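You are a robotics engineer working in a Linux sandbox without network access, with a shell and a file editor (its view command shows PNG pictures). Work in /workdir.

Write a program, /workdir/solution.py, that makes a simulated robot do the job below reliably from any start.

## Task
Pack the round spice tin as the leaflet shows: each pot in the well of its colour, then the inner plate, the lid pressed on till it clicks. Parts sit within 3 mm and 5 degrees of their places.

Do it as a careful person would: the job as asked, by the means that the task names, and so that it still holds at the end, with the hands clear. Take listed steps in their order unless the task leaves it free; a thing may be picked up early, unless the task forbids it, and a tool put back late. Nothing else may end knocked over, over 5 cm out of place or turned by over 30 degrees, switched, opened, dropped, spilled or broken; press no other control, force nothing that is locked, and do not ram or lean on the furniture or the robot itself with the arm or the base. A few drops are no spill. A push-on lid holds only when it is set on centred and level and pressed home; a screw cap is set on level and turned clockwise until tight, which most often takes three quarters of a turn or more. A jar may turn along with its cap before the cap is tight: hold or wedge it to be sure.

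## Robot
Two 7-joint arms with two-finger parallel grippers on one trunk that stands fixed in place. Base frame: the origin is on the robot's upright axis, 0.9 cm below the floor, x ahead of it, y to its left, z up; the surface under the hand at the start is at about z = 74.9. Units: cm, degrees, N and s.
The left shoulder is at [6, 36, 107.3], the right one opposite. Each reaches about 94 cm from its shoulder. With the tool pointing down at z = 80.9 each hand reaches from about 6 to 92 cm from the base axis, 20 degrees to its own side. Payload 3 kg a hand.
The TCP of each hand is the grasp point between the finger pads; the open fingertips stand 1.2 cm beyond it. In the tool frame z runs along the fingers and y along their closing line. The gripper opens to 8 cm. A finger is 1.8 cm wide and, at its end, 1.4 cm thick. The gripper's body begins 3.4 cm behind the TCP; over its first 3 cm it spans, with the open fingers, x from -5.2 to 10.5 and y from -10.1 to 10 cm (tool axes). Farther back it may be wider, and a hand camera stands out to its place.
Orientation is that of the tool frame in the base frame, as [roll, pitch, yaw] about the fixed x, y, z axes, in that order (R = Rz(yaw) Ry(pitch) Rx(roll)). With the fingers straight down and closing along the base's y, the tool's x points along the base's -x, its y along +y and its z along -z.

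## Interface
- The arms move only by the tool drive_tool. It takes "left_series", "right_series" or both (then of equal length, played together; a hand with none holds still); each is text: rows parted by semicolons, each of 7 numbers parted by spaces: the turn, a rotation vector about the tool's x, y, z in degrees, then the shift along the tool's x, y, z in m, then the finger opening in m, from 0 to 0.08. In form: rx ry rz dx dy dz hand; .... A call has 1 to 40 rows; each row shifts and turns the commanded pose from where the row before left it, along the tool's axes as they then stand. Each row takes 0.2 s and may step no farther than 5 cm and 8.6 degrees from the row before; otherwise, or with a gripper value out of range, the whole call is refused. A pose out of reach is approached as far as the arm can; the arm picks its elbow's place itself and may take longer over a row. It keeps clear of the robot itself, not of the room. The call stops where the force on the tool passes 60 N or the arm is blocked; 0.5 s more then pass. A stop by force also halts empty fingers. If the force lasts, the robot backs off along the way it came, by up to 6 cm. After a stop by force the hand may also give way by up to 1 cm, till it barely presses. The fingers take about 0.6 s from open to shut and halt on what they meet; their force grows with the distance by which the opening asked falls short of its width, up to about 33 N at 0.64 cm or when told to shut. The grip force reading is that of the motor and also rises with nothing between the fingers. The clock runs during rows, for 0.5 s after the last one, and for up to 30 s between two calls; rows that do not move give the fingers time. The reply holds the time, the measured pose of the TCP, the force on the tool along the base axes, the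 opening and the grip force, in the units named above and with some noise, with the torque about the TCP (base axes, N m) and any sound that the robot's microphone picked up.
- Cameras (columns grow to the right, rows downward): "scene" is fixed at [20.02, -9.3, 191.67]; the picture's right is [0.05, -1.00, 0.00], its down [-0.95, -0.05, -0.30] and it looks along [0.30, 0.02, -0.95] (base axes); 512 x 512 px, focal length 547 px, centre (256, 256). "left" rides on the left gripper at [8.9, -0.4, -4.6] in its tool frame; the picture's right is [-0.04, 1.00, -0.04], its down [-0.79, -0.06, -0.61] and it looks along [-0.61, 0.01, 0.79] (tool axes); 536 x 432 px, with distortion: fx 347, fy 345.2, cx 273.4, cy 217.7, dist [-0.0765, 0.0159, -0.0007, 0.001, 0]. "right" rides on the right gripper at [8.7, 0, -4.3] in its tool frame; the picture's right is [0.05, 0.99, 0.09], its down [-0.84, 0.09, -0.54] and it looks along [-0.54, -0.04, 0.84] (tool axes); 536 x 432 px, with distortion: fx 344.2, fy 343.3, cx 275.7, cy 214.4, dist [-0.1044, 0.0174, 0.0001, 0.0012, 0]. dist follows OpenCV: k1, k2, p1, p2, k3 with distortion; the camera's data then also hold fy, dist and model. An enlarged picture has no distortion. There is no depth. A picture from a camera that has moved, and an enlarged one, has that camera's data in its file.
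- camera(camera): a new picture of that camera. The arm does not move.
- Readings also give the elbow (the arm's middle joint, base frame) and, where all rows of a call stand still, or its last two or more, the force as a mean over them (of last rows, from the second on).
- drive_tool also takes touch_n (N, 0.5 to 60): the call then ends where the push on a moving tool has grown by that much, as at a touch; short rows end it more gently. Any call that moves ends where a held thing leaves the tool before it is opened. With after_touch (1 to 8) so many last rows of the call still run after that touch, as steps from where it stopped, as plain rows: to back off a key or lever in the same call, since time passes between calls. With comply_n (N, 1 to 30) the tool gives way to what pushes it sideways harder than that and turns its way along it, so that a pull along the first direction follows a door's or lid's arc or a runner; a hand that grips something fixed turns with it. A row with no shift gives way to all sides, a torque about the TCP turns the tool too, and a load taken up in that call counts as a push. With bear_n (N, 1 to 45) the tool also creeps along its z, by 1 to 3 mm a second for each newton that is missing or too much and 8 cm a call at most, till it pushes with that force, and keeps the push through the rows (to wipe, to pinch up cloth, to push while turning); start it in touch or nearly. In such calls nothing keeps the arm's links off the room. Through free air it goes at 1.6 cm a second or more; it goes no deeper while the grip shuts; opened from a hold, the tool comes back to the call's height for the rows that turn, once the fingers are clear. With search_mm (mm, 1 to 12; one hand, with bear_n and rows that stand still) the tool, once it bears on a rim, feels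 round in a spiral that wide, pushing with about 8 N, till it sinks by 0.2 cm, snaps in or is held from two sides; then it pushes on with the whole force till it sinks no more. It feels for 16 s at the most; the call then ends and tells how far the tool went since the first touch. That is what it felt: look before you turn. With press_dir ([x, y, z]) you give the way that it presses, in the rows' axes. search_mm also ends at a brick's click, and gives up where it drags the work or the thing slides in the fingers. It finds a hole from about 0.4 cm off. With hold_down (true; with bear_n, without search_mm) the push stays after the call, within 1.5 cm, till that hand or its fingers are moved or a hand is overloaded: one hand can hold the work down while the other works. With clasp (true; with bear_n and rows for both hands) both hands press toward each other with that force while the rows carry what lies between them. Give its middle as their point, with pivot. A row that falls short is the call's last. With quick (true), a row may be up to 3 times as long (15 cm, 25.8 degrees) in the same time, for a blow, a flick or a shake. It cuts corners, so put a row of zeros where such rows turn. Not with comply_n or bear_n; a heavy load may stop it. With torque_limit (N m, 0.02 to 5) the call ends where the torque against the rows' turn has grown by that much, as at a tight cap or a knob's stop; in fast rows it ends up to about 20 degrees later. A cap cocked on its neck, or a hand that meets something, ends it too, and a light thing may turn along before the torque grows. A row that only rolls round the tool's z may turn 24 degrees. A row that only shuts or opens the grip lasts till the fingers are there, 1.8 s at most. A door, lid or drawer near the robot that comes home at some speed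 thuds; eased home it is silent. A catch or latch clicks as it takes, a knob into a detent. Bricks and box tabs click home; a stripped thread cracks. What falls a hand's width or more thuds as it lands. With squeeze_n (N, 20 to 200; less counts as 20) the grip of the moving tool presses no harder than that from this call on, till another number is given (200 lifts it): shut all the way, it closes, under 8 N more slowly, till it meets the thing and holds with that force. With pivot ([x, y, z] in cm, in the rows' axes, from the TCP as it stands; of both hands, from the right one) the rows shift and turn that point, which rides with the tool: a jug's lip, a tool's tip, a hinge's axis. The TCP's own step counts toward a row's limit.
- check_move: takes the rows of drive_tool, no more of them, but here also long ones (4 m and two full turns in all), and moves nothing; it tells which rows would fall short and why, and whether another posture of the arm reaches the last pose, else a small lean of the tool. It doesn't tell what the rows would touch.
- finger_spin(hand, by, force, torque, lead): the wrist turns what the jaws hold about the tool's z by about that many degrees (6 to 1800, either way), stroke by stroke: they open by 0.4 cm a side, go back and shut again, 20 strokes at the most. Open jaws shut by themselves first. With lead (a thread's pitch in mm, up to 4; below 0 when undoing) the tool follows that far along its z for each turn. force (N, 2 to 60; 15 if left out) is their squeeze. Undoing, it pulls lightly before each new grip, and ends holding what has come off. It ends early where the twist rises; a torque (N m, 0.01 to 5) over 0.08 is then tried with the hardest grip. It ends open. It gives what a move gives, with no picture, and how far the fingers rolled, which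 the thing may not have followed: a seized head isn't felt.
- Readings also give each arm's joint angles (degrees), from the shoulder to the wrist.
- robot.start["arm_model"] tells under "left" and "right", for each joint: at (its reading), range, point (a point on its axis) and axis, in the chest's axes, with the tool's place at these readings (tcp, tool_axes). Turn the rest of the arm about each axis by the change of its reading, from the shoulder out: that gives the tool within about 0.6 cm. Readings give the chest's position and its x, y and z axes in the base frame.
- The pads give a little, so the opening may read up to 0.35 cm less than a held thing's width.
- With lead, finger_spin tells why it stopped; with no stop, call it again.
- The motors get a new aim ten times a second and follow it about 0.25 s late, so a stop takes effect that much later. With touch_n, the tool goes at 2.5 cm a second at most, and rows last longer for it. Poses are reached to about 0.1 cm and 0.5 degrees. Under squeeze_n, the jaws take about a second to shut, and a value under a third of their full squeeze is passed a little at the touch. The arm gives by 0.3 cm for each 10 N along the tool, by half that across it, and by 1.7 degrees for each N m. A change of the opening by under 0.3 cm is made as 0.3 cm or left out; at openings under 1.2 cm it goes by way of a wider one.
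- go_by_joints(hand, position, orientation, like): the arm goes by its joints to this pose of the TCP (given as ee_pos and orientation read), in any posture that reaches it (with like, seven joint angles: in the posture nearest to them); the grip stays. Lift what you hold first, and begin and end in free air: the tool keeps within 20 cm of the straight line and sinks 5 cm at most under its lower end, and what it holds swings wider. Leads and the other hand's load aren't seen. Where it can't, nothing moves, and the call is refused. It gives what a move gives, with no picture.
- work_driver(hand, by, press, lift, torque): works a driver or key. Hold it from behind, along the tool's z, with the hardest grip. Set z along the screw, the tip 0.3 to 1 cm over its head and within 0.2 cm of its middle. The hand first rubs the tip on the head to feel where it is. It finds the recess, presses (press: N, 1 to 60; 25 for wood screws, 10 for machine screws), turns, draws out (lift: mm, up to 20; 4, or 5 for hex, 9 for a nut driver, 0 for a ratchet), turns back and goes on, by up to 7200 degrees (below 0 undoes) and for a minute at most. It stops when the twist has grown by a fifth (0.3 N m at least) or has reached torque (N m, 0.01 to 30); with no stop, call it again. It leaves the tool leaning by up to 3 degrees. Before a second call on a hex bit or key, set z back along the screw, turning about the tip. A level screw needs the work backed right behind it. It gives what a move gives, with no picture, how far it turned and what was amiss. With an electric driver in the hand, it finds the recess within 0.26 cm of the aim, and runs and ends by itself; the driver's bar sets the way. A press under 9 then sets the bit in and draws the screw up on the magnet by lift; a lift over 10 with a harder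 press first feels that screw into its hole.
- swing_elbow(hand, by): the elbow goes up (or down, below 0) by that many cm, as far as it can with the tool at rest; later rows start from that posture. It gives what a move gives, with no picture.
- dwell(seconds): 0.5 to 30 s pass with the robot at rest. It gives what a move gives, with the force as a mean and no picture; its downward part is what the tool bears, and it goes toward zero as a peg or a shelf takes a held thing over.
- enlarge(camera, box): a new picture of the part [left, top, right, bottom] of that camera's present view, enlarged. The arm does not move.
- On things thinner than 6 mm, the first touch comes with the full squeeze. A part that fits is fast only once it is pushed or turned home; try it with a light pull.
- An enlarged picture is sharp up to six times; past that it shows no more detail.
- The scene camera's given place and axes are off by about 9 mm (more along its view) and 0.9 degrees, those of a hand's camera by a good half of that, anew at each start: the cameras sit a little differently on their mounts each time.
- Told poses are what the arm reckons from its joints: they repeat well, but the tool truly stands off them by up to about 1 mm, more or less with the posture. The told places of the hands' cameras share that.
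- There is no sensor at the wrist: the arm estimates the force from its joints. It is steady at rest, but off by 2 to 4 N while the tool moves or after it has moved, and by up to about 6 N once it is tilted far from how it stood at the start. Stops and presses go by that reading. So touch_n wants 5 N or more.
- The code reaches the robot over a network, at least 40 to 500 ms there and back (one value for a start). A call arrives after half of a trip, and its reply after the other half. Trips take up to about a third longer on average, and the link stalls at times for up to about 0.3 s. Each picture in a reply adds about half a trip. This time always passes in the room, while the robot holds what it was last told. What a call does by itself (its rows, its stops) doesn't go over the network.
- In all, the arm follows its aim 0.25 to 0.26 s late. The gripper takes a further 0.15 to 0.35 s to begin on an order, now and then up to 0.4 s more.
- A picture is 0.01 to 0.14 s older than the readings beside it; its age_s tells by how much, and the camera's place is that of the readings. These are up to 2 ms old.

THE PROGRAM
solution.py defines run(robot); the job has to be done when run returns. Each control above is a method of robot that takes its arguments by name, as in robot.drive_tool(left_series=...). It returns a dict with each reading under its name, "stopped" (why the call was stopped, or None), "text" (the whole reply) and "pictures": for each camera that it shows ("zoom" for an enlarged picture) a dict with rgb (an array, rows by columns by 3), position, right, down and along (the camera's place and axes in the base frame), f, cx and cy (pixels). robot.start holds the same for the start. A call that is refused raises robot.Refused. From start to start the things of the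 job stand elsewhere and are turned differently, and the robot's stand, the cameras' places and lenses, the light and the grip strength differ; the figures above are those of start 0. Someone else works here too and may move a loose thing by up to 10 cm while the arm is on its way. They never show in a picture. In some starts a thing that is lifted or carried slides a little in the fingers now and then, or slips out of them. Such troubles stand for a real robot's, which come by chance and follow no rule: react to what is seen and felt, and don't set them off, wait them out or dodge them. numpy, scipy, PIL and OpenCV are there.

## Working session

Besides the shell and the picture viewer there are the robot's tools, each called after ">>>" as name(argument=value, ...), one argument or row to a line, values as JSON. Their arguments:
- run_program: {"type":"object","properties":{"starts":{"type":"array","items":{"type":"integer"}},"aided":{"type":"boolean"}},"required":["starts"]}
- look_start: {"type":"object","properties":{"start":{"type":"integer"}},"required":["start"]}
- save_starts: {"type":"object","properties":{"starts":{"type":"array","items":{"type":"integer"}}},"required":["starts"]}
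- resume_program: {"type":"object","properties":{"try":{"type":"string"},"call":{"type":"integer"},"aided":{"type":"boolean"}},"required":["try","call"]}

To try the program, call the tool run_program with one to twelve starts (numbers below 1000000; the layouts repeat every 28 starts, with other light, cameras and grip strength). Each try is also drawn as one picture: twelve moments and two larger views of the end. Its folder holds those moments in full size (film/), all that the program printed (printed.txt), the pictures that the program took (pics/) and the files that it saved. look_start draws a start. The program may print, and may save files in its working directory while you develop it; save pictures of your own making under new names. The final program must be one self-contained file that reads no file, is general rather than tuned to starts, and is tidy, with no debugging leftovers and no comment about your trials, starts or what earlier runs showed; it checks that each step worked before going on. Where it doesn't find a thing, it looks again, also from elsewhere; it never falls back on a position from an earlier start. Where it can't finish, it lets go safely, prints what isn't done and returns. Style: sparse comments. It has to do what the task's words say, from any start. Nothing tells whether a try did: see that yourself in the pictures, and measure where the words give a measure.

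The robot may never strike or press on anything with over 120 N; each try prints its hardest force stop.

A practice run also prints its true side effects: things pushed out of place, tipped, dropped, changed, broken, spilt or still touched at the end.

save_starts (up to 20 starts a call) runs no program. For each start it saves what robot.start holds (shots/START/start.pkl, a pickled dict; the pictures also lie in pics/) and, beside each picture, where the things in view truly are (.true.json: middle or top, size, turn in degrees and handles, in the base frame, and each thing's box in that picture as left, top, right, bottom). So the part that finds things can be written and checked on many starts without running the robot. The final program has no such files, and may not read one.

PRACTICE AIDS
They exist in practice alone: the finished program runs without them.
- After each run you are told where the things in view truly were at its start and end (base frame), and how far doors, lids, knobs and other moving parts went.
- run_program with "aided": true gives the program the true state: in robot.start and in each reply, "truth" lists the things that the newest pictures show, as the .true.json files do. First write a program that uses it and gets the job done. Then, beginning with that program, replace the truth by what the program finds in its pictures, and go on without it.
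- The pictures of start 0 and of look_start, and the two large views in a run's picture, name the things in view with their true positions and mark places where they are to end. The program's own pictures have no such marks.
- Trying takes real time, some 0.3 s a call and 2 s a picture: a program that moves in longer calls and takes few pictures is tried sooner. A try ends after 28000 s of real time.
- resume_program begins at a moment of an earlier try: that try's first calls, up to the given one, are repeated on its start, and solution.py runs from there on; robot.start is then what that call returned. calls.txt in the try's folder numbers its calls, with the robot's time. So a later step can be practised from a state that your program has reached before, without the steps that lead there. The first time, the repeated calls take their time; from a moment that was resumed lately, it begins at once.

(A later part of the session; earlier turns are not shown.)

```bash
cd /workdir; cat src/d_motion.py
```

```text
class Pose(namedtuple("Pose", "pos axes")):
    """The TCP's place and the tool's axes, as columns."""

    def shifted(self, by):
        return Pose(self.pos + by, self.axes)

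    def carry(self, part):
        """From the tool's frame to the base frame."""
        return part.moved(self.pos + self.axes @ part.pos, turn_vector(self.axes @ turn(part.spin)))

    def inverse(self):
        return Pose(-self.pos @ self.axes, self.axes.T)


def pointing(yaw, lean=0.0):
    """Fingers down, the camera looking toward yaw; a positive lean lowers its gaze."""
    return turn(yaw * UP) @ np.diag([-1.0, 1.0, -1.0]) @ turn([0, lean, 0])


def turning(start, end, shares, swing=0.0):
    """The axes on the way from start to end; swing is the part of the turn that goes about the vertical."""
    rest = turn_vector(turn(-swing * UP) @ end @ start.T)
    shares = np.asarray(shares)[:, None]
    return (Rotation.from_rotvec(shares * swing * UP) * Rotation.from_rotvec(shares * rest)).as_matrix() @ start


def spaced(poses, step):
    """Evenly spaced poses along a chain of poses, none farther from the last than a row may go."""
    places = np.array([pose.pos for pose in poses])
    turns = Rotation.from_matrix([pose.axes for pose in poses])
    lengths = np.maximum(norm(np.diff(places, axis=0)) / step, (turns[1:] * turns[:-1].inv()).magnitude() / 0.14)
    marks = np.r_[0, np.cumsum(lengths + 1e-6)]
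    stops = np.linspace(0, marks[-1], int(marks[-1]) + 2)[1:]
    places = np.transpose([np.interp(stops, marks, column) for column in places.T])
    return [Pose(*pose) for pose in zip(places, Slerp(marks, turns)(stops).as_matrix())]


class Chain:
    """An arm's kinematics, for many postures at once."""

    # Balls: x, y, z in the tool's frame, and radius.
    WRIST = np.array([[0, 0, -21, 5.5], [0, 0, -12, 5], [0, -6, -13, 3.5], [0, 6, -13, 3.5]])
    HAND = np.array([[0, y, -6.6, 3.3] for y in (-7, -3.5, 0, 3.5, 7)] + [[8.5, y, -6.2, 2.8] for y in (-2, 2)]
                    + [[0, y, -0.6, 1.8] for y in (-3, 3)] + [[-3, 0, -5.6, 2.2]])
    # Balls: distance from the wrist, offset toward the robot's middle, and radius.
    FOREARM = np.array([[35, 0, 7], [26, 0, 6], [18, 3, 5], [8, 6, 5], [0, 7, 5.7], [0, 0, 5.5]])
    # Balls: offset along the hinge, and radius.
    ELBOW = np.array([[-4.5, 8.5], [4.5, 8.5]])
    # The share of the hand's shift that each ball of the elbow and forearm takes part in.
    YIELD = np.r_[0.45, 0.45, 1 - FOREARM[:, 0] / 65]
    LEAST_BEND = np.radians(34)

    def __init__(self, start, name):
        model, chest, axes = start["arm_model"][name], start["chest position"], np.array(start["chest axes"])
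        self.side, self.zero = SIDES[name], np.radians(model["at"])
        self.low, self.high = np.radians(np.array(model["range"]) + [5, -5]).T
        self.points, self.hinges = chest + model["point"] @ axes, unit(model["axis"] @ axes)
        self.tool = Pose(chest + model["tcp"] @ axes, (model["tool_axes"] @ axes).T)
        self.shoulder = self.points[0]
        wrist = (self.points[5] - self.tool.pos) @ self.tool.axes
        self.wrist_back, self.wrist_aside = -wrist[2], norm(wrist[:2])
        bent = np.where(np.arange(7) == 3, self.LEAST_BEND, self.zero)
        self.length = norm(self.frames(bent[None])[1][0, 5] - self.shoulder)
        self.mid_roll = np.sign(self.hinges[6, 2]) * (self.low[6] + self.high[6]) / 2

    def frames(self, joints):
        axes, shift = np.tile(np.eye(3), (len(joints), 1, 1)), 0
        points, hinges = [], []
        for angle, point, hinge in zip((joints - self.zero).T, self.points, self.hinges):
            points.append(axes @ point + shift)
            hinges.append(axes @ hinge)
            axes = axes @ Rotation.from_rotvec(angle[:, None] * hinge).as_matrix()
            shift = points[-1] - axes @ point
        return Pose(axes @ self.tool.pos + shift, axes @ self.tool.axes), np.stack(points, 1), np.stack(hinges, 1)

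    def excess(self, pose):
        """By how much the pose, or each of an array of poses, lies beyond the arm's reach."""
        inward = ((self.shoulder - pose.pos)[..., None, :] @ pose.axes)[..., 0, :] + [0, 0, self.wrist_back]
        return np.hypot(norm(inward[..., :2]) - self.wrist_aside, inward[..., 2]) - self.length

    def drawn_in(self, pose, spare=1.0):
        for _ in range(2):
            inward = unit((self.shoulder - pose.pos) * [1, 1, 0])
            pose = pose.shifted(np.maximum(self.excess(pose) + spare, 0)[..., None] * inward)
        return pose

    def yaw(self, pose):
        """The hand's yaw, counted so that it changes smoothly over the wrist's range."""
        middle = bearing(pose.pos - self.shoulder) + self.mid_roll
        return middle + wrap(bearing(pose.axes[:, 1]) - np.pi / 2 - middle)

    def sweep(self, start, end, shares):
        return turning(start.axes, end.axes, shares, self.yaw(end) - self.yaw(start))

    def follow(self, joints, paths, locked=()):
        """The joints along each of an array of paths, and how far the arm falls behind at each step."""
        joints, trail, misses = np.broadcast_to(joints, (len(paths.pos), 7)), [], []
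        for pos, axes in zip(paths.pos.swapaxes(0, 1), paths.axes.swapaxes(0, 1)):
            for _ in range(3):
                tool, points, hinges = self.frames(joints)
                skew = turn_vector(axes @ tool.axes.swapaxes(1, 2))
                error = np.hstack([pos - tool.pos, 30 * skew])
                rates = np.dstack([np.cross(hinges, tool.pos[:, None] - points), 30 * hinges])
                rates[:, locked] = 0
                change = rates @ np.linalg.solve(rates.swapaxes(1, 2) @ rates + np.eye(6), error[..., None])
                joints = np.clip(joints + change[..., 0], self.low, self.high)
            trail.append(joints)
            misses.append(norm(error))
        return np.stack(trail, 1), np.stack(misses, 1)

    def twisted(self, joints, twist):
        """These postures with the upper arm turned to the given angle and the hand at rest, and their misses."""
        tool = self.frames(joints)[0]
        for angles in np.linspace(joints[:, 2], twist, 7)[1:]:
            joints = np.c_[joints[:, :2], angles, joints[:, 3:]]
            trails, misses = self.follow(joints, Pose(tool.pos[:, None], tool.axes[:, None]), locked=[2])
            joints = trails[:, 0]
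        return joints, misses[:, 0]

    def strain(self, joints):
        """A cost for postures near the joints' ends, and for a straight or twisted wrist."""
        slack = np.minimum(joints - self.low, self.high - joints)[..., 2:].min(-1)
        return (80 * np.maximum(0.45 - slack, 0) ** 2 + 30 * np.maximum(0.4 - joints[..., 5], 0)
                + 6 * np.maximum(abs(joints[..., 4]) - 0.9, 0))

    def balls(self, joints, load=None):
        """Middles and radii of balls round the elbow, forearm, wrist, hand and load, in that order."""
        tool, points, hinges = self.frames(joints)
        riding = np.vstack([self.WRIST, self.HAND])
        if load is not None:
            size = max(load.shape.top / 2, 0.6)
            ring = load.place((load.shape.radius - 0.7 * size) * around(6 if load.shape == POT else 20) + size * UP)
            riding = np.vstack([riding, np.c_[ring, np.full(len(ring), size * load.scale)]])
        wrist, elbow = points[:, 5], points[:, 3]
        back = hinges[:, 4] * np.sign(((elbow - wrist) * hinges[:, 4]).sum(1))[:, None]
        forearm = wrist[:, None] + self.FOREARM[:, :2] @ np.stack([back, -self.side * hinges[:, 5]], 1)
        housing = elbow[:, None] + self.ELBOW[:, :1] * hinges[:, None, 3]
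        middles = tool.pos[:, None] + riding[:, :3] @ tool.axes.swapaxes(1, 2)
        return np.hstack([housing, forearm, middles]), np.r_[self.ELBOW[:, 1], self.FOREARM[:, 2], riding[:, 3]]


class Arm:
    """One arm's readings and moves. load is the held part, in the tool's frame."""

    def __init__(self, robot, name, readings, camera):
        self.robot, self.name, self.readings, self.camera = robot, name, readings, camera
        self.chain, self.side = Chain(robot.start, name), SIDES[name]
        self.jaws, self.load, self.clicked = 8.0, None, False
        view, tool = self.look(), self.pose
        self.eye, self.gaze = (view.eye - tool.pos) @ tool.axes, view.told_axes[2] @ tool.axes

    def reading(self, what):
        return np.array(self.readings[f"{self.name}_{what}"], float)

    @property
    def pose(self):
        return Pose(self.reading("ee_pos"), Rotation.from_euler("xyz", self.reading("orientation"), True).as_matrix())

    @property
    def joints(self):
        return np.radians(self.reading("joint angles"))

    @property
    def held(self):
        return self.pose.carry(self.load)

    @property
    def holding(self):
        return self.load is not None and self.reading("opening") > 0.6

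    def look(self):
        self.readings.update(self.robot.camera(camera=self.name))
        return View(self.readings["pictures"][self.name], self.camera, (*self.pose, self.reading("opening")))

    def drive(self, path, **options):
        """Goes through these poses, a row each; gives the reason if it was stopped."""
        rows = [" ".join(f"{value:.6f}" for value in (*np.degrees(turn_vector(last.axes.T @ pose.axes)),
                                                      *(pose.pos - last.pos) @ last.axes / 100, self.jaws / 100))
                for last, pose in zip([self.pose] + path, path)]
        for k in range(0, len(rows), 40):
            options[f"{self.name}_series"] = "; ".join(rows[k:k + 40])
            reply = self.robot.drive_tool(**options)
            self.readings.update(reply)
            DEBUG("  drive", self.name, len(rows), self.pose.pos, self.pose.pos - path[-1].pos, self.reading("force"), self.reading("opening"), reply["stopped"], HEARD(reply))
            self.clicked |= bool(re.search("heard:.*(snap|click)", reply["text"]))
            if self.load and not self.holding:
                raise Trouble("it slipped out of the fingers")
            if reply["stopped"]:
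                return reply["stopped"]
        return None

    def move(self, path):
        """Goes along a path that should be free, and comes to rest."""
        stop = self.drive(path + path[-1:])
        if stop or norm(self.pose.pos - path[-1].pos) > 1.5:
            raise Trouble(f"the {self.name} arm stopped short")

    def go(self, pose, step=2.0):
        self.move(spaced([self.pose, self.chain.drawn_in(pose, -0.1)], step))

    def feel(self, pose, step):
        """Goes toward the pose; True if it touched something on the way."""
        return bool(self.drive(spaced([self.pose, pose], step), touch_n=6))

    def set_jaws(self, opening):
        self.jaws = opening
        self.drive([self.pose] * 3)

    def take_posture(self, pose, joints):
        """Goes to the pose in the posture nearest to these joint angles."""
        angles = Rotation.from_matrix(pose.axes).as_euler("xyz", True)
        try:
            self.readings.update(self.robot.go_by_joints(hand=self.name, position=pose.pos.tolist(),
                                                         orientation=angles.tolist(), like=np.degrees(joints).tolist()))
        except self.robot.Refused as refusal:
            raise Trouble(f"the {self.name} arm can't change its posture") from refusal
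        DEBUG("  posture", self.name, self.reading("joint angles"), self.readings["stopped"])


class Planner:
    """Picks poses and ways that keep the arms in reach and off the things on the table."""

    SHARES = np.linspace(0, 1, 28)

    def __init__(self, world, arms):
        self.world, self.arms = world, arms
        self.rests = {arm: Pose(np.array([45, 34 * arm.side, world.table + 54]), pointing(0.0)) for arm in arms}
        self.resting = {arm: self.postures(arm, [self.rests[arm]])[0][0] for arm in arms}

    def other(self, arm):
        return next(other for other in self.arms if other is not arm)

    def postures(self, arm, poses, twist=0.0):
        """The joints at each pose, after a twist of the upper arm there, and whether the arm gets there."""
        start = arm.pose
        paths = Pose(np.array([start.pos + self.SHARES[:, None] * (pose.pos - start.pos) for pose in poses]),
                     np.array([arm.chain.sweep(start, pose, self.SHARES) for pose in poses]))
        trails, misses = arm.chain.follow(arm.joints, arm.chain.drawn_in(paths, 1 - self.SHARES ** 4))
        joints, short = arm.chain.twisted(trails[:, -1], twist) if twist else (trails[:, -1], misses[:, -1])
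        return joints, (short < 0.5) & (misses.max(1) < 3)

    def crowding(self, arm, middles, radii, other_joints, close=False):
        """How far the arm's balls cut into the margins round things; close lets the hand near the parts."""
        world = self.world
        radii = np.broadcast_to(radii, middles.shape[:-1])
        cuts = 4 + radii - (world.room.gap(middles) if world.room else middles[..., 2] - world.table - Ground.TALLEST)
        low = middles[..., 2] - radii < world.table + 14
        if close:
            low[..., len(Chain.YIELD) + len(Chain.WRIST):] = False
        gaps = [part.gap(middles[low]) - radii[low] for part in world.others(arm.load and arm.load.name)]
        cuts[low] = np.maximum(cuts[low], 4 - 3 * np.min(gaps, axis=0, initial=99))
        others, sizes = self.other(arm).chain.balls(other_joints[None], self.other(arm).load)
        near = ((middles > others[0].min(0) - 16) & (middles < others[0].max(0) + 16)).all(-1)
        cuts[near] = np.maximum(cuts[near], 5 + radii[near] - (cdist(middles[near], others[0]) - sizes).min(1))
        return (np.maximum(cuts, 0) ** 2 * np.clip(cuts - 1, 1, 3)).sum(-1)

    def costs(self, arm, poses, bias=0.0, close=False, twist=0.0):
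        """The bias plus the cost of standing at each of these poses, which is infinite out of reach."""
        chain, other, costs = arm.chain, self.other(arm), np.zeros(len(poses)) + bias
        costs[[chain.excess(pose) > 0 for pose in poses]] = np.inf
        near = np.flatnonzero(costs < np.inf)
        if len(near):
            joints, reached = self.postures(arm, [poses[k] for k in near], twist)
            crowding = self.crowding(arm, *chain.balls(joints, arm.load),
                                     other.joints if other.load and not close else self.resting[other], close)
            effort = chain.strain(joints) + 0.2 * abs(joints - arm.joints)[:, 6]
            costs[near] += np.where(reached, crowding + effort, np.inf)
        return costs

    def best(self, *args, **options):
        """The least of those costs, and the number of its pose."""
        costs = np.append(self.costs(*args, **options), np.inf)
        return costs.min(), costs.argmin()

    def curves(self, start, goal):
        """Ways from start to goal: the straight one, and others that swing out or come in from a side."""
        aside = np.cross(UP, unit(at_height(goal - start, 0)))
        t = self.SHARES[:, None]
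        return np.array([start + t * (goal - start) + 3 * t * (1 - t) * ((1 - t) * out * aside + t * entry)
                         for out in (0, -28, 28) for entry in (0 * UP, *16 * around(4), *40 * around(8))])

    def route(self, arm, goal):
        """The cheapest clear path; a load is kept low, over the table and off other things."""
        chain, world, start = arm.chain, self.world, arm.pose
        curves, axes = self.curves(start.pos, goal.pos), chain.sweep(start, goal, self.SHARES)
        spare = np.minimum(1.5, 8 * np.minimum(self.SHARES, 1 - self.SHARES)) - 0.1
        paths = chain.drawn_in(Pose(curves, np.broadcast_to(axes, curves.shape + (3,))), spare)
        trails, misses = chain.follow(arm.joints, paths)
        balls, radii = chain.balls(trails.reshape(-1, 7), arm.load)

        # Stations: curve, step along it, level.
        ends = start.pos[2], goal.pos[2]
        levels = min(ends) + np.array([2, 4, 6, 8, 11, 14, 18, 22, 26, 31, 36])
        levels = np.unique(np.r_[ends, levels[levels < world.table + 52]])
        places = curves[:, :, None] * [1, 1, 0] + levels[:, None] * UP
        stations = chain.drawn_in(Pose(places, axes[:, None]), spare[:, None]).pos
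        follows = np.r_[Chain.YIELD, np.ones(len(radii) - len(Chain.YIELD))][:, None]
        shifts = stations - paths.pos[:, :, None]
        middles = balls.reshape(*curves.shape[:2], 1, -1, 3) + follows * shifts[..., None, :]
        tolls = 5 * self.crowding(arm, middles, radii, self.other(arm).joints) + 0.1 * norm(stations - places)
        rates = np.broadcast_to(0.03 - 0.0002 * (levels - world.table), tolls.shape)
        if arm.load:
            below = curves + axes @ arm.load.pos
            risky = world.room.chart.read(world.room.space, below) < arm.load.radius + 2
            for part in world.others(arm.load.name):
                risky |= norm((below - part.pos)[..., :2]) < part.radius + arm.load.radius + 1
            rates = 0.03 + 0.008 * (levels - levels[0]) + 0.4 * risky[..., None]

        first, last = np.searchsorted(levels, ends)
        totals, choices = cheapest_levels(tolls, rates, norm(np.diff(curves[..., :2], axis=1)), levels, first)
        totals = totals[:, last] + (20 * np.maximum(misses - 0.5, 0) + 0.5 * chain.strain(trails))[:, 1:].sum(1)
        best = totals.argmin()
        marks = []
        for step in reversed(range(len(self.SHARES))):
            marks += [(step, last), (step, choices[step][best, last])]
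            last = marks[-1][1]
        DEBUG(" route", arm.name, best, totals[best], max(tolls[best][m] for m in marks) / 5, levels[max(m[1] for m in marks)] - world.table)
        path = [start]
        for level, run in itertools.groupby(reversed(marks), key=lambda mark: mark[1]):
            leg = [Pose(stations[best, step, level], axes[step]) for step, _ in run]
            for piece in ([path[-1], leg[0]], leg):
                if norm(piece[-1].pos - piece[0].pos) > 0.2 or len(piece) > 2:
                    path += spaced([path[-1], *piece[1:]], 3.5 if arm.load else 4.5) + piece[-1:]
        return path[1:]

    def travel(self, arm, goal):
        arm.move(self.route(arm, goal))

    def park(self, arm):
        rest, pose = self.rests[arm], arm.pose
        # Drawn back by rows, a twisted arm would swing its elbow out sideways.
        if abs(arm.joints[2]) > 0.25:
            level, yaw = self.world.table + Ground.TALLEST + 7, arm.chain.yaw(pose)
            if pose.pos[2] < level - 1:
                shares = lattice(np.linspace(0, 1, 8), [0, 0.3, 0.6]).reshape(-1, 2)
                highs = [arm.chain.drawn_in(Pose(at_height(pose.pos + gone * (rest.pos - pose.pos), level),
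                                                 pointing((1 - turned) * yaw)), 2) for gone, turned in shares]
                self.travel(arm, highs[self.costs(arm, highs, shares @ [10, 0]).argmin()])
            with contextlib.suppress(Trouble):
                arm.take_posture(rest, self.resting[arm] * [0, 1, 0, 1, 0, 1, 0])
        if norm(arm.pose.pos - rest.pos) > 3:
            self.travel(arm, rest)

    def send(self, arm, goal):
        """Brings an empty hand to the goal, with the other arm out of the way unless that holds a part."""
        if not self.other(arm).load:
            self.park(self.other(arm))
        if abs(arm.joints[2]) > 0.55:
            self.park(arm)
        self.travel(arm, goal)


def cheapest_levels(tolls, rates, strides, levels, first):
    """Along each curve, the least cost of ending on each level, and at each step the level to come from.

    tolls are paid at each station passed, and rates for each cm.
    """
    totals, choices = np.where(np.arange(len(levels)) == first, 0, np.inf), []
    for step in range(tolls.shape[1]):
        toll, rate = tolls[:, step], rates[:, step]
        climb = np.cumsum(toll + rate * np.diff(levels, prepend=levels[0]), axis=1) - toll / 2
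        change = abs(climb[:, :, None] - climb[:, None]) + (toll[:, :, None] + toll[:, None]) / 2
        options = totals[..., None] + change + 0.1 * (1 - np.eye(len(levels)))
        choices.append(options.argmin(1))
        totals = options.min(1) + (rate * strides[:, step, None] if step < strides.shape[1] else 0)
    return totals, choices
```

```bash
cd /workdir; head -c 29000 src/e_job.py
```

```text
class Scout:
    """Finds things by moving the hands' cameras about."""

    # x, y (to the hand's own side), height, yaw (outward) and lean of the hand.
    ROUND = ((40, 32, 52, 0, 12), (45, 32, 54, 35, 22), (64, 32, 50, 20, 18),
             (62, 22, 50, -30, 15), (58, 5, 48, 10, 20), (42, 6, 52, -30, 30))

    def __init__(self, world, planner):
        self.world, self.planner, self.arms = world, planner, planner.arms

    def look_round(self, twist=0):
        views = []
        for arm, (x, y, height, yaw, lean) in itertools.product(self.arms, self.ROUND):
            pos = np.array([x, y * arm.side, self.world.table + height])
            arm.jaws = 8.0
            self.planner.send(arm, Pose(pos, pointing(*np.radians([yaw * arm.side + twist, lean]))))
            views.append(arm.look())
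        return views

    def look_at(self, point, offsets, arms=None):
        """A picture of the point from about one of these offsets, as a list that is empty if none can be had."""
        options = [(np.inf,)]
        for arm in arms or self.arms:
            poses, bias = [], []
            for offset, yaw, lean in itertools.product(offsets, span(3, 0.3), (-0.25, 0, 0.25, 0.5)):
                axes = pointing(yaw, lean)
                squint = norm(axes @ arm.gaze + unit(offset))
                if squint < 0.3:
                    wanted = Pose(point + offset - axes @ arm.eye, axes)
                    poses.append(arm.chain.drawn_in(wanted, 1.5))
                    bias.append(8 * squint + 0.4 * norm(poses[-1].pos - wanted.pos)
                                + 0.02 * norm(wanted.pos - arm.pose.pos))
            cost, k = self.planner.best(arm, poses, bias)
            if cost < 10:
                options.append((cost, arm, poses[k]))
        cost, *choice = min(options, key=lambda option: option[0])
        DEBUG(" look", point, cost)
        if not choice:
            return []
        self.planner.send(*choice)
        return [choice[0].look()]

    def survey(self):
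        """Finds the parts and the leaflet, and maps the rest; gives the pots' order."""
        world, views = self.world, []
        for twist in (0, 25, -25):
            views += self.look_round(twist)
            missing = world.find_parts(views)
            leaflet = Ground(views, world.table).find_leaflet(world.things)
            if leaflet and not missing:
                break
        else:
            raise Trouble(f"not found: {', '.join(missing) or 'leaflet'}")
        self.map_room(views, leaflet)
        self.study_tin()
        return self.read_leaflet(leaflet)

    def map_room(self, views, leaflet):
        """Maps the other things, with a closer look at those that stand near a part."""
        world, visited = self.world, []
        while True:
            room = world.room = Room(Ground(views, world.table), world.things, leaflet)
            near = np.min([part.gap(room.cells + UP) + part.radius / 2 for part in world.things], axis=0) < 22
            spots = [patch.mean(0) for patch in room.patches((room.clutter > 0) & near, 3)]
            spots = [spot for spot in spots if all(norm(spot - old) > 10 for old in visited)]
            if not spots or len(visited) == 5:
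                return
            visited.append(spots[0])
            for side in (-1, 1):
                views = views + self.look_at(spots[0] + 8 * UP, [np.array([2, 14 * side, 42])])

    def study_tin(self):
        world, views = self.world, []
        tin = world.parts["tin"]
        for arm, angle in itertools.product(self.arms, (0.9, -0.5, -1.9)):
            gaze = heading(bearing(tin.pos - arm.chain.shoulder) + angle * arm.side)
            views += self.look_at(tin.place(4 * UP), [24 * UP - 12 * gaze], [arm])
        if not any(world.track_tin(view, 11) for view in views[::-1]):
            self.find_tin()
        world.calibrate(views, world.things, (0.4,))
        world.calibrate(views, world.things, (0, 0), keep=True)
        world.wells = name_wells(views, world.parts["tin"])
        DEBUG("tin", len(views), world.table, world.scale, ERR(world.parts["tin"]))

    def read_leaflet(self, leaflet):
        for aside in (0, 15, -15):
            offset = 28 * UP - 36 * leaflet.back + aside * leaflet.across
            for view in self.look_at(leaflet.place([0.15, 0.7]), [offset]):
                order, sure = leaflet.fitted([view], self.world.things, (4, 2)).order(view, self.world.wells)
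                DEBUG("order", order, sure)
                if sure:
                    return order
        raise Trouble("the leaflet can't be read")

    def find_tin(self, holder=None):
        """Looks for the tin, with the other hand if one holds a part over it; gives the view."""
        tin = self.world.parts["tin"]
        arms, held = ([self.planner.other(holder)], holder.held) if holder else (self.arms, None)
        for out, up in ((34, 20), (40, 32), (30, 40)) if holder else ((12, 32), (20, 40), (30, 45)):
            for view in self.look_at(tin.place(TIN.top * UP), out * around(12) + up * UP, arms):
                if self.world.track_tin(view, 0.5, held) or self.world.track_tin(view, 11, held):
                    return view
        raise Trouble("the tin can't be found")

    def likely_places(self, name):
        """Where the part was last, the tin, and then wherever something unexplained covers the table."""
        world = self.world
        yield world.parts[name].pos
        yield world.parts["tin"].pos
        ground, room = Ground(self.look_round(), world.table), world.room
        covered = ~ground.holds(ground.bare, room.cells) & (room.space > 0)
        covered &= np.min([part.gap(room.cells + UP) for part in world.others(name)], axis=0) > 1
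        for patch in room.patches(ndimage.binary_opening(covered), 8)[:4]:
            yield patch.mean(0)

    def search(self, name):
        world, best, found = self.world, 1.15, None
        self.find_tin()
        for place in self.likely_places(name):
            point, views = at_height(place, world.table + 4), []
            for offset in 11 * around(3) + (26 if name in COLOURS else 34) * UP:
                views += self.look_at(point, [offset]) or self.look_at(point, [offset + 16 * UP])
            if len(views) > 1:
                search = PoseSearch(views, world.parts[name], world.table, world.others(name))
                merit, part = search.find(place, world.seat(name))
                DEBUG(" fallen", name, len(views), merit, part.pos, part.tilt, ERR(part))
                merit -= 0.2 * (len(views) < 3)
                if merit > best:
                    best, found = merit, part
            if best > 1.45:
                break
        if not found:
            raise Trouble(f"the {title(name)} can't be found")
        if found.tilt < (8 if name in COLOURS else 2) and abs(found.pos[2] - world.table) < 0.3:
            found = found.moved(at_height(found.place(found.shape.top * UP), world.table), np.zeros(3))
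        world.parts[name] = found
        world.lost.remove(name)


# A way to hold a part. An upright grip takes it by the knob, along its axis; twist swings the elbow aside.
Grip = namedtuple("Grip", "pose width opening cost upright twist", defaults=[False, 0.0])


def standing_lean(lean, width):
    """The hand's lean with which a part held so is best put down, and a cost for the tilt that is left."""
    low, high = np.radians([-40 if width < 3 else -22, 55])
    nearest = np.clip(lean, low, high)
    if abs(nearest - lean) < 0.5:
        return nearest, 15 * abs(nearest - lean)
    sideways = lean - np.sign(lean) * np.pi / 2
    nearest = np.clip(sideways, -0.36, 0.8)
    return nearest, 40 + 30 * abs(nearest - sideways)


def square_grips(part, ahead):
    """Grips that close square to the part's axis: by the knob, and by the body for a pot that has tipped."""
    shape, scale = part.shape, part.scale
    # The fingertips stay off the face, and the palm will stay above the tin's rim.
    gap = max(0.35, (TIN.top - shape.seat - shape.face) * scale - FINGERTIP - PALM + 0.35)
    frame = turn(tilting(part.axis))
    yaws = (bearing(part.axis) if part.tilt > 5 else ahead) + np.radians(np.arange(0, 360, 15))
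    for lean in np.radians([0, -8, 8, -15, 15, -25, 25, -33, 35, -40, 45, -48, 55, 70, 80,
                            -90, 90, -100, 105, -110, 120, 135]):
        if shape != POT and not -0.15 < lean < 0.8:
            continue
        drop = FINGERTIP * abs(np.cos(lean)) + 0.9 * abs(np.sin(lean))
        holds = [(shape.face * scale + gap + drop, shape.knob, 0.45, 1.8)] if abs(lean) < 1.6 else []
        if part.tipped:
            holds.append((2.0 * scale, shape.radius, 0.9, 1.2))
        for (level, radius, shallow, play), yaw in itertools.product(holds, yaws):
            axes, width = frame @ pointing(yaw, lean), 2 * radius * scale
            cost = standing_lean(lean, width)[1] + 4 * (1 + axes[2, 2])
            shorts = [(0 * UP, 0), (shallow * axes[:, 2], 4)]
            if 0.55 < abs(lean) < 1 and part.tilt < 5:
                shorts.append((0.9 * unit(at_height(axes[:, 2], 0)), 25))
            for short, risk in shorts if axes[2, 2] < -0.55 else ():
                pose = Pose(part.pos + level * part.axis - short, axes)
                yield Grip(pose, width, width + play, cost + risk, radius == shape.knob and lean == 0)


def pinches(pot):
    """Grips across whatever can be reached of a pot that lies in a tight spot or stands far off."""
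    middle = pot.place(POT.top / 2 * UP)
    skin = pot.skin() - middle
    for yaw, lean in itertools.product(np.radians(np.arange(0, 360, 10)), np.radians([-15, 0, 15, 30, 45])):
        axes = pointing(bearing(pot.axis) + yaw, lean)
        points = skin @ axes
        for aside, tip in itertools.product(span(1, 0.5), span(2, 0.4)):
            depth = np.minimum(0.9 - abs(points[:, 0] - aside), tip - points[:, 2])
            if (depth > 0.4).sum() < 10:
                continue
            between = points[depth > 0]
            low, high = between[:, 1].min(), between[:, 1].max()
            width = high - low
            # It holds where the pot doesn't narrow toward the pads' middles, and the pads press on one line.
            taper = width - np.ptp(points[depth > 0.4, 1])
            line = between[between[:, 1] > high - 0.1].mean(0) - between[between[:, 1] < low + 0.1].mean(0)
            skew = norm(line[::2]) / width
            if 3 < width < 7 and taper < 0.4 and skew < 0.5:
                pose = Pose(middle + axes @ [aside, (low + high) / 2, tip - FINGERTIP], axes)
                yield Grip(pose, width, width + 0.9, 55 + 80 * taper + 40 * skew + 5 * abs(lean) - 3 * tip)


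def possible_grips(part, chain):
    far = part.shape == POT and norm(part.pos - chain.shoulder) > chain.length + 23
    grips = [*square_grips(part, bearing(part.pos - chain.shoulder)), *(pinches(part) if part.tipped or far else ())]
    return [grip for grip in grips if chain.excess(grip.pose) <= 0]


def snags(poses, openings, parts, table):
    """For each pose, the least distance of the open hand from the parts and the table."""
    boxes = [(side, (-0.9, 0.9), sorted([0, side * thick]), reach)
             for side in (-1, 1) for thick, reach in ((1.4, (-1, FINGERTIP)), (2.4, (-PALM, -1.5)))]
    boxes += [(0, (-3.2, 3.2), (-10.1, 10.1), (-10, -PALM)), (0, (-5.2, 11.3), (-3, 3), (-10, -PALM))]
    pos, axes = (np.array(column) for column in zip(*poses))
    parts, gaps = [part for part in parts if part.gap(pos).min() < 14], []
    for side, *box in boxes:
        origins = (pos + side * np.reshape(openings, (-1, 1)) / 2 * axes[..., 1])[:, None]
        corners = origins + lattice(*(np.linspace(*ends, 3) for ends in box)).reshape(-1, 3) @ axes.swapaxes(1, 2)
        gaps.append(corners[..., 2].min(1) - table)
        for part in parts:
            gaps.append(part.gap(corners, True).min(1))
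            for rim in np.array_split(part.rims(), int(part.radius)):
                beyond = abs((rim - origins) @ axes - np.mean(box, axis=1)) - np.ptp(box, axis=1) / 2
                gaps.append(beyond.max(-1).min(1))
    return np.min(gaps, axis=0)


def placing(load, pos, yaw, lean=None):
    """The pose, at this yaw, that sets the load down at pos: upright, unless the hand's lean is given."""
    axes = pointing(yaw, lean_of(load) if lean is None else lean)
    held = Pose(np.zeros(3), axes).carry(load)
    return Pose(pos - at_height(held.pos, held.bottom), axes)


def hanging(part):
    """The part as the load of an upright grip."""
    return part.moved((part.shape.face * part.scale + FINGERTIP + 0.4) * UP, [0, np.pi, 0])


def lean_of(load):
    return np.arctan2(load.axis[0], -load.axis[2])


class Job:
    ATTEMPTS = 16

    def __init__(self, robot):
        self.world, readings = World(), dict(robot.start)
        self.arms = [Arm(robot, name, readings, self.world.cameras[name]) for name in SIDES]
        self.planner = Planner(self.world, self.arms)
        self.scout = Scout(self.world, self.planner)
        self.failed_grips, self.relays = [], 0

    def pack(self):
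        order = self.scout.survey() + ["plate", "lid"]
        attempts = dict.fromkeys(order, 0)
        while name := next((name for name in order if name not in self.world.packed), None):
            attempts[name] += 1
            if attempts[name] > self.ATTEMPTS:
                raise Trouble(f"the {title(name)} won't go in")
            try:
                for lost in sorted(self.world.lost):
                    self.free_hands()
                    self.scout.search(lost)
                self.advance(name)
            except Trouble as trouble:
                print(f"{title(name)}: {trouble}; looking again")
                DEBUG("TROUBLE", name, trouble)
                self.world.lost.add(name)

    def advance(self, name):
        """Takes the part to its seat, or to where the next grip can."""
        world = self.world
        if name != "lid" and world.is_seated(world.parts[name]):
            world.pack(name)
            return
        relays, self.relays = self.relays, 0
        arm, grip, direct = self.choose_grip(world.parts[name], min(12 * 2 ** relays, 200))
        if direct and name not in COLOURS:
            self.check_contents(arm, name)
            if world.lost:
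                return
        self.pick(arm, name, grip)
        if direct:
            self.insert(arm)
        else:
            self.set_down(arm)
            self.relays = relays + (name not in world.lost)

    def seat_pose(self, arm, load):
        """The cost and the pose with which this arm would seat a part that it holds so."""
        seat, tin = self.world.seat(load.name), self.world.parts["tin"]
        yaws = bearing(seat.pos - tin.pos) + np.radians(np.arange(0, 360, 15))
        poses = [placing(load, seat.pos, yaw) for yaw in yaws]
        # Beside the tin's wall the fingers have to open along it.
        across = abs(np.sin(yaws - yaws[0])) * (norm((seat.pos - tin.pos)[:2]) > 1)
        cost, k = self.planner.best(arm, poses, np.where(across > 0.75, 30, across), close=True)
        return cost + 3 * max(arm.chain.excess(poses[k]) + 2, 0), poses[k]

    def seating_costs(self, part):
        return {arm: self.seat_pose(arm, hanging(part))[0] for arm in self.arms}

    def grip_costs(self, arm, part, grips):
        """Costs for grips that are awkward, snag, leave the part out of sight or are like those that failed."""
        others, poses = self.world.others(part.name), [grip.pose for grip in grips]
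        pos, axes = (np.array(column) for column in zip(*poses))
        gaps = snags(poses, [grip.opening for grip in grips], [part, *others], self.world.table)
        costs = 300 * np.maximum(0.2 - gaps, 0) + [grip.cost for grip in grips] + 0.01 * norm(pos - arm.pose.pos)
        costs += np.maximum(arm.chain.excess(Pose(pos, axes)) + 1.5, 0)
        for other in others:
            costs += 8 * other.hides(pos + axes @ (arm.eye - 3 * UP), part.place(part.shape.top / 2 * UP))
        for old in self.failed_grips:
            costs += 60 * np.maximum(1 - norm(norm(axes - old.axes)), 0) * (norm(pos - old.pos) < 2)
        return costs

    def choose_grip(self, part, detour):
        """The arm, its grip, and whether that seats the part; detour is the cost of putting it down first."""
        seating, options = self.seating_costs(part), []
        relay = min(seating.values()) + detour
        for arm in self.arms:
            grips = possible_grips(part, arm.chain)
            if not grips:
                continue
            direct = [grip.upright and seating[arm] <= relay for grip in grips]
            bias = self.grip_costs(arm, part, grips) + np.where(direct, seating[arm], relay)
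            bias[bias > bias.min() + 200] = np.inf
            for twist in (0.0, 0.45, -0.45):
                cost, k = self.planner.best(arm, [grip.pose for grip in grips], bias + 25 * abs(twist), True, twist)
                options.append((cost, arm, grips[k]._replace(twist=twist), direct[k]))
                if cost < bias.min() + 15:
                    break
        cost, *choice = min(options, key=lambda option: option[0], default=[np.inf])
        if cost > 450:
            raise Trouble("no hand can get at it")
        DEBUG("grasp", part.name, cost, choice[0].name, np.degrees(choice[0].chain.yaw(choice[1].pose)), choice[1].pose.axes[:, 2], part.axis @ choice[1].pose.axes, choice[1].width, choice[1].cost, choice[1].twist, choice[2])
        return choice

    def check_contents(self, arm, name):
        """Before they are covered: measures the tin from where this hand will work, and checks the pots."""
        world = self.world
        tin, cover = world.parts["tin"], world.parts[name]
        self.planner.send(arm, arm.chain.drawn_in(self.seat_pose(arm, hanging(cover))[1].shifted(12 * UP)))
        view = arm.look()
        if not world.track_tin(view, 0.8):
            self.scout.find_tin()
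        elif name == "plate" and norm((cover.pos - tin.pos)[:2]) > tin.radius + cover.radius:
            world.lost |= {pot for pot in COLOURS if not world.shows_seated(view, pot)}
            world.packed -= world.lost

    def pick(self, arm, name, grip):
        world, first = self.world, self.world.parts[name]

        def aim(back):
            return grip.pose.shifted(world.parts[name].pos - first.pos - back * grip.pose.axes[:, 2])

        arm.jaws, arm.clicked = grip.opening, False
        self.failed_grips.append(grip.pose)
        back = 5 + first.radius
        while world.parts["tin"].gap(aim(back).pos) < 4:
            back += 1
        self.planner.send(arm, arm.chain.drawn_in(aim(back), 0))
        if grip.twist:
            arm.take_posture(arm.pose, arm.chain.twisted(arm.joints[None], grip.twist)[0][0])
        world.track(arm.look(), name, 1.0)
        if world.parts["tin"].gap(aim(0).pos) > 8:
            arm.go(aim(1.4 + grip.width))
        elif arm.feel(aim(1.4 + grip.width), 0.5):
            raise Trouble("the hand met something")
        world.track(arm.look(), name, 0.5)
        if arm.feel(aim(0), 0.35):
            if norm(arm.pose.pos - aim(0).pos) > 0.6:
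                raise Trouble("the hand met something")
            arm.go(arm.pose.shifted(0.15 * UP))
        arm.set_jaws(0.0)
        if not 0.65 * grip.width < arm.reading("opening") < grip.width + 0.3:
            raise Trouble("the fingers missed it")
        arm.load = load = arm.pose.inverse().carry(world.parts[name])
        if abs(load.axis[1]) < 0.1:
            arm.load = load.moved(load.pos * [1, 0, 1], [0, np.pi - lean_of(load), 0])
        self.lift_out(arm)
        self.failed_grips.pop()

    def lift_out(self, arm):
        """Lifts the load off what it stands on, and out of the tin clear of its ledge."""
        held, tin = arm.held, self.world.parts["tin"]
        off = at_height(held.place(held.shape.top / 2 * UP) - tin.pos, 0)
        if norm(off) > tin.radius:
            arm.go(arm.pose.shifted(2.5 * UP), 0.8)
            return
        rise = max(tin.place(TIN.top * UP)[2] + 1.8 - held.bottom, 1.0)
        overlap = norm((held.rims() - tin.pos)[:, :2]).max() - (LEDGE_RADIUS - 0.3) * tin.scale
        inward = -unit(off) * max(overlap, 0) * (held.shape == POT)
        start = arm.pose
        arm.drive(spaced([start, start.shifted(inward + min(rise, 1.6) * UP), start.shifted(inward + rise * UP)], 0.5),
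                  touch_n=12)

    @staticmethod
    def measure_load(arm, view, knocked):
        """Measures how far the part has slid in the fingers, and after a knock how it has turned."""
        axes, swings = arm.pose.axes, np.radians(span(14, 1)) if knocked else [0]
        trials = [match(view, trial.moved(trial.pos - 0.3 * UP), 0.1 * knocked, rise=0.7)
                  for trial in (arm.held.swung(angle * axes[:, 1]) for angle in swings)]
        guess = max(trials, key=lambda trial: trial[1])[0]
        held, share = refine([view], guess, [0.03 * knocked, 0.05, 0.2, 0, 0.02 * knocked, 0], frame=axes)
        DEBUG(" load", share, arm.load.pos, arm.pose.inverse().carry(held).pos, held.tilt, ERR(held))
        if share > 0.4:
            arm.load = arm.pose.inverse().carry(held)

    def sight(self, arm, knocked):
        """Measures the load against the tin under it. A plate or lid hides both from its own hand's camera."""
        world, tin = self.world, self.world.parts["tin"]
        if arm.load.shape == POT:
            view = arm.look()
            self.measure_load(arm, view, knocked)
            if world.track_tin(view, 0.8, arm.held):
                return
        view = self.scout.find_tin(arm)
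        offset = world.parts["tin"].pos - tin.pos
        if norm(offset) > (2 if knocked else 0.6):
            raise Trouble("the tin has been moved")
        if not knocked:
            # So small an offset lies between the two arms' reckonings, and holds for the load too.
            arm.load = arm.load.moved(arm.load.pos + offset @ arm.pose.axes)
        if arm.load.shape != POT:
            self.measure_load(arm, view, knocked)

    @staticmethod
    def lower(arm, goal, contact):
        """Lowers the load to its goal, slowly from the height of contact on."""
        if arm.feel(goal.shifted((contact + 0.6) * UP), 0.45):
            return
        if norm((arm.pose.pos - goal.pos)[:2]) > 0.04 and arm.feel(goal.shifted((contact + 0.4) * UP), 0.1):
            return
        arm.feel(goal.shifted(-1.2 * UP), 0.14)

    def release(self, arm, rise):
        """Lets go, and draws the fingers back along their own line."""
        self.world.parts[arm.load.name] = arm.held
        arm.drive([arm.pose.shifted(0.1 * UP)])
        arm.load = None
        arm.set_jaws(min(arm.reading("opening") + 1.0, 8.0))
        arm.go(arm.pose.shifted(-rise * arm.pose.axes[:, 2]), 1.5)

    def insert(self, arm):
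        world, name, shape = self.world, arm.load.name, arm.load.shape
        hover = ((TIN.top - shape.seat) * world.scale + 1.8) * UP
        contact = ((WELL_TOP if shape == POT else TIN.top) - shape.seat) * world.scale
        self.planner.travel(arm, self.seat_pose(arm, arm.load)[1].shifted(hover))
        nudge = np.zeros(3)
        for attempt in range(4):
            self.sight(arm, attempt > 0)
            # An edge that caught has tipped the part toward where there is room.
            if attempt and arm.held.tilt > 2:
                nudge += 0.12 * unit(at_height(arm.held.axis, 0))
            elif attempt:
                nudge += 0.12 * attempt * (-1) ** attempt * arm.pose.axes[:, 1]
            goal = placing(arm.load, world.seat(name).pos + nudge, arm.chain.yaw(arm.pose))
            DEBUG(BUMP(goal, attempt))
            arm.go(goal.shifted(hover - 0.8 * UP), 0.5)
            self.lower(arm, goal, contact)
            DEBUG(" left", arm.pose.pos[2] - goal.pos[2])
            if arm.pose.pos[2] > goal.pos[2] + 0.5:
                arm.drive([arm.pose] * 5, bear_n=8, search_mm=3)
                DEBUG(" searched", arm.pose.pos - goal.pos)
            if arm.pose.pos[2] < goal.pos[2] + 0.5 and (shape != LID or self.press(arm)) or arm.clicked:
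                break
            arm.go(Pose(goal.pos + hover, arm.pose.axes), 0.5)
        else:
            raise Trouble("it doesn't go down")
        if shape == LID:
            world.pack(name)
        self.release(arm, 10 if shape == POT else 14)
        view = arm.look()
        if shape != LID:
            world.track_tin(view, 0.8)
        if not world.shows_seated(view, name):
            raise Trouble("it doesn't sit right")
        world.pack(name)

    @staticmethod
    def press(arm):
        """Presses harder step by step until the lid clicks, then takes the load off; True if it clicked."""
        for _ in range(16):
            force = arm.reading("force")
            if arm.clicked or force[2] > 48:
                break
            # Giving way sideways keeps the push upright.
            arm.drive(spaced([arm.pose, arm.pose.shifted(at_height(0.008 * force, -0.25 if force[2] < 40 else -0.12))],
                             0.1))
        for _ in range(4):
            force = arm.reading("force")
            if force[2] > 5:
                arm.drive(spaced([arm.pose, arm.pose.shifted([0.005, 0.005, 0.04] * force)], 0.2))
        return arm.clicked

    def righting_cost(self, pot):
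        """A cost for how hard it would be to stand the pot up from where it lies."""
        costs = [60.0]
        for arm in self.arms:
            grips = [grip for grip in square_grips(pot, 0.0) if grip.cost < (30 if pot.tilt < 115 else 50)]
            if grips:
                bias = self.grip_costs(arm, pot, grips) - [grip.cost for grip in grips]
                bias[bias > min(costs)] = np.inf
                costs.append(self.planner.best(arm, [grip.pose for grip in grips], bias, True)[0])
        return min(costs)

    def choose_spot(self, arm):
        """The pose that puts the load on a free spot within reach of the arm that is to seat it."""
        world, part, width = self.world, arm.held, arm.reading("opening")
        lean = standing_lean(lean_of(arm.load), width)[0] if abs(arm.load.axis[1]) < 0.6 else 0.0
        tipped = Pose(part.pos, pointing(0.0, lean)).carry(arm.load).tipped
        seating = self.seating_costs(part)
        finisher = min(self.arms, key=lambda other: seating[other] + 8 * (other is not arm))
        spots, others = world.room.cells[::2, ::2].reshape(-1, 3), world.others(part.name)
        space = np.min([world.room.space[::2, ::2].ravel()] + [p.gap(spots + UP) for p in others], axis=0) - part.radius
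        costs = 0.06 * norm(spots - part.pos) + 0.04 * norm(spots - world.seat(part.name).pos)
        costs += np.maximum(7 + 5 * tipped - space, 0) + 0.5 * np.maximum(15 - world.room.gap(spots + 8 * UP), 0)
        for chain in (arm.chain, finisher.chain):
            costs += np.maximum(abs(norm((spots - chain.shoulder)[:, :2]) - 60) - 14, 0)
        costs[(space < 1.5) | (finisher.chain.excess(Pose(spots + 3 * UP, pointing(0.0))) > -1.5)] = np.inf
        chosen, turns = np.argsort(costs)[(np.arange(40) ** 1.6).astype(int)], span(3, 0.5)
        if not tipped:
            regrips = [placing(hanging(part), spot, yaw) for spot in spots[chosen] for yaw in turns]
            costs[chosen] += self.planner.costs(finisher, regrips, close=True).reshape(len(chosen), -1).min(1)
        poses = [placing(arm.load, spot, yaw, lean) for spot in spots[chosen] for yaw in turns]
        bias = np.repeat(costs[chosen], len(turns)) + 20 * np.maximum(1.5 - snags(poses, width + 1, others, -np.inf), 0)
        costs = self.planner.costs(arm, poses, bias, close=True)
        if costs.min() == np.inf:
            raise Trouble("there is no free spot to put it on")
        best, pose = np.inf, None
        for k in np.argsort(costs)[:60]:
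            if costs[k] < best - 3:
                cost = costs[k] + (self.righting_cost(poses[k].carry(arm.load)) if tipped else 0)
                best, pose = min((best, pose), (cost, poses[k]), key=lambda option: option[0])
        DEBUG(" relay", best, pose.pos, np.degrees(lean), pose.carry(arm.load).tilt)
        return pose

    def set_down(self, arm):
        world, name, pose = self.world, arm.load.name, self.choose_spot(arm)
        upright = pose.carry(arm.load).tilt < 5
        self.planner.park(self.planner.other(arm))
        self.planner.travel(arm, pose.shifted(2.5 * UP))
        self.lower(arm, pose, 0.4 if upright else 1.2)
        self.release(arm, 7)
        if upright:
            world.parts[name] = world.parts[name].moved(at_height(world.parts[name].pos, world.table), np.zeros(3))
        else:
            world.lost.add(name)

    def free_hands(self):
        """Puts down what is still held and brings the hands up."""
        for arm in self.arms:
            if arm.holding:
                with contextlib.suppress(Trouble):
                    self.lift_out(arm)
   
```

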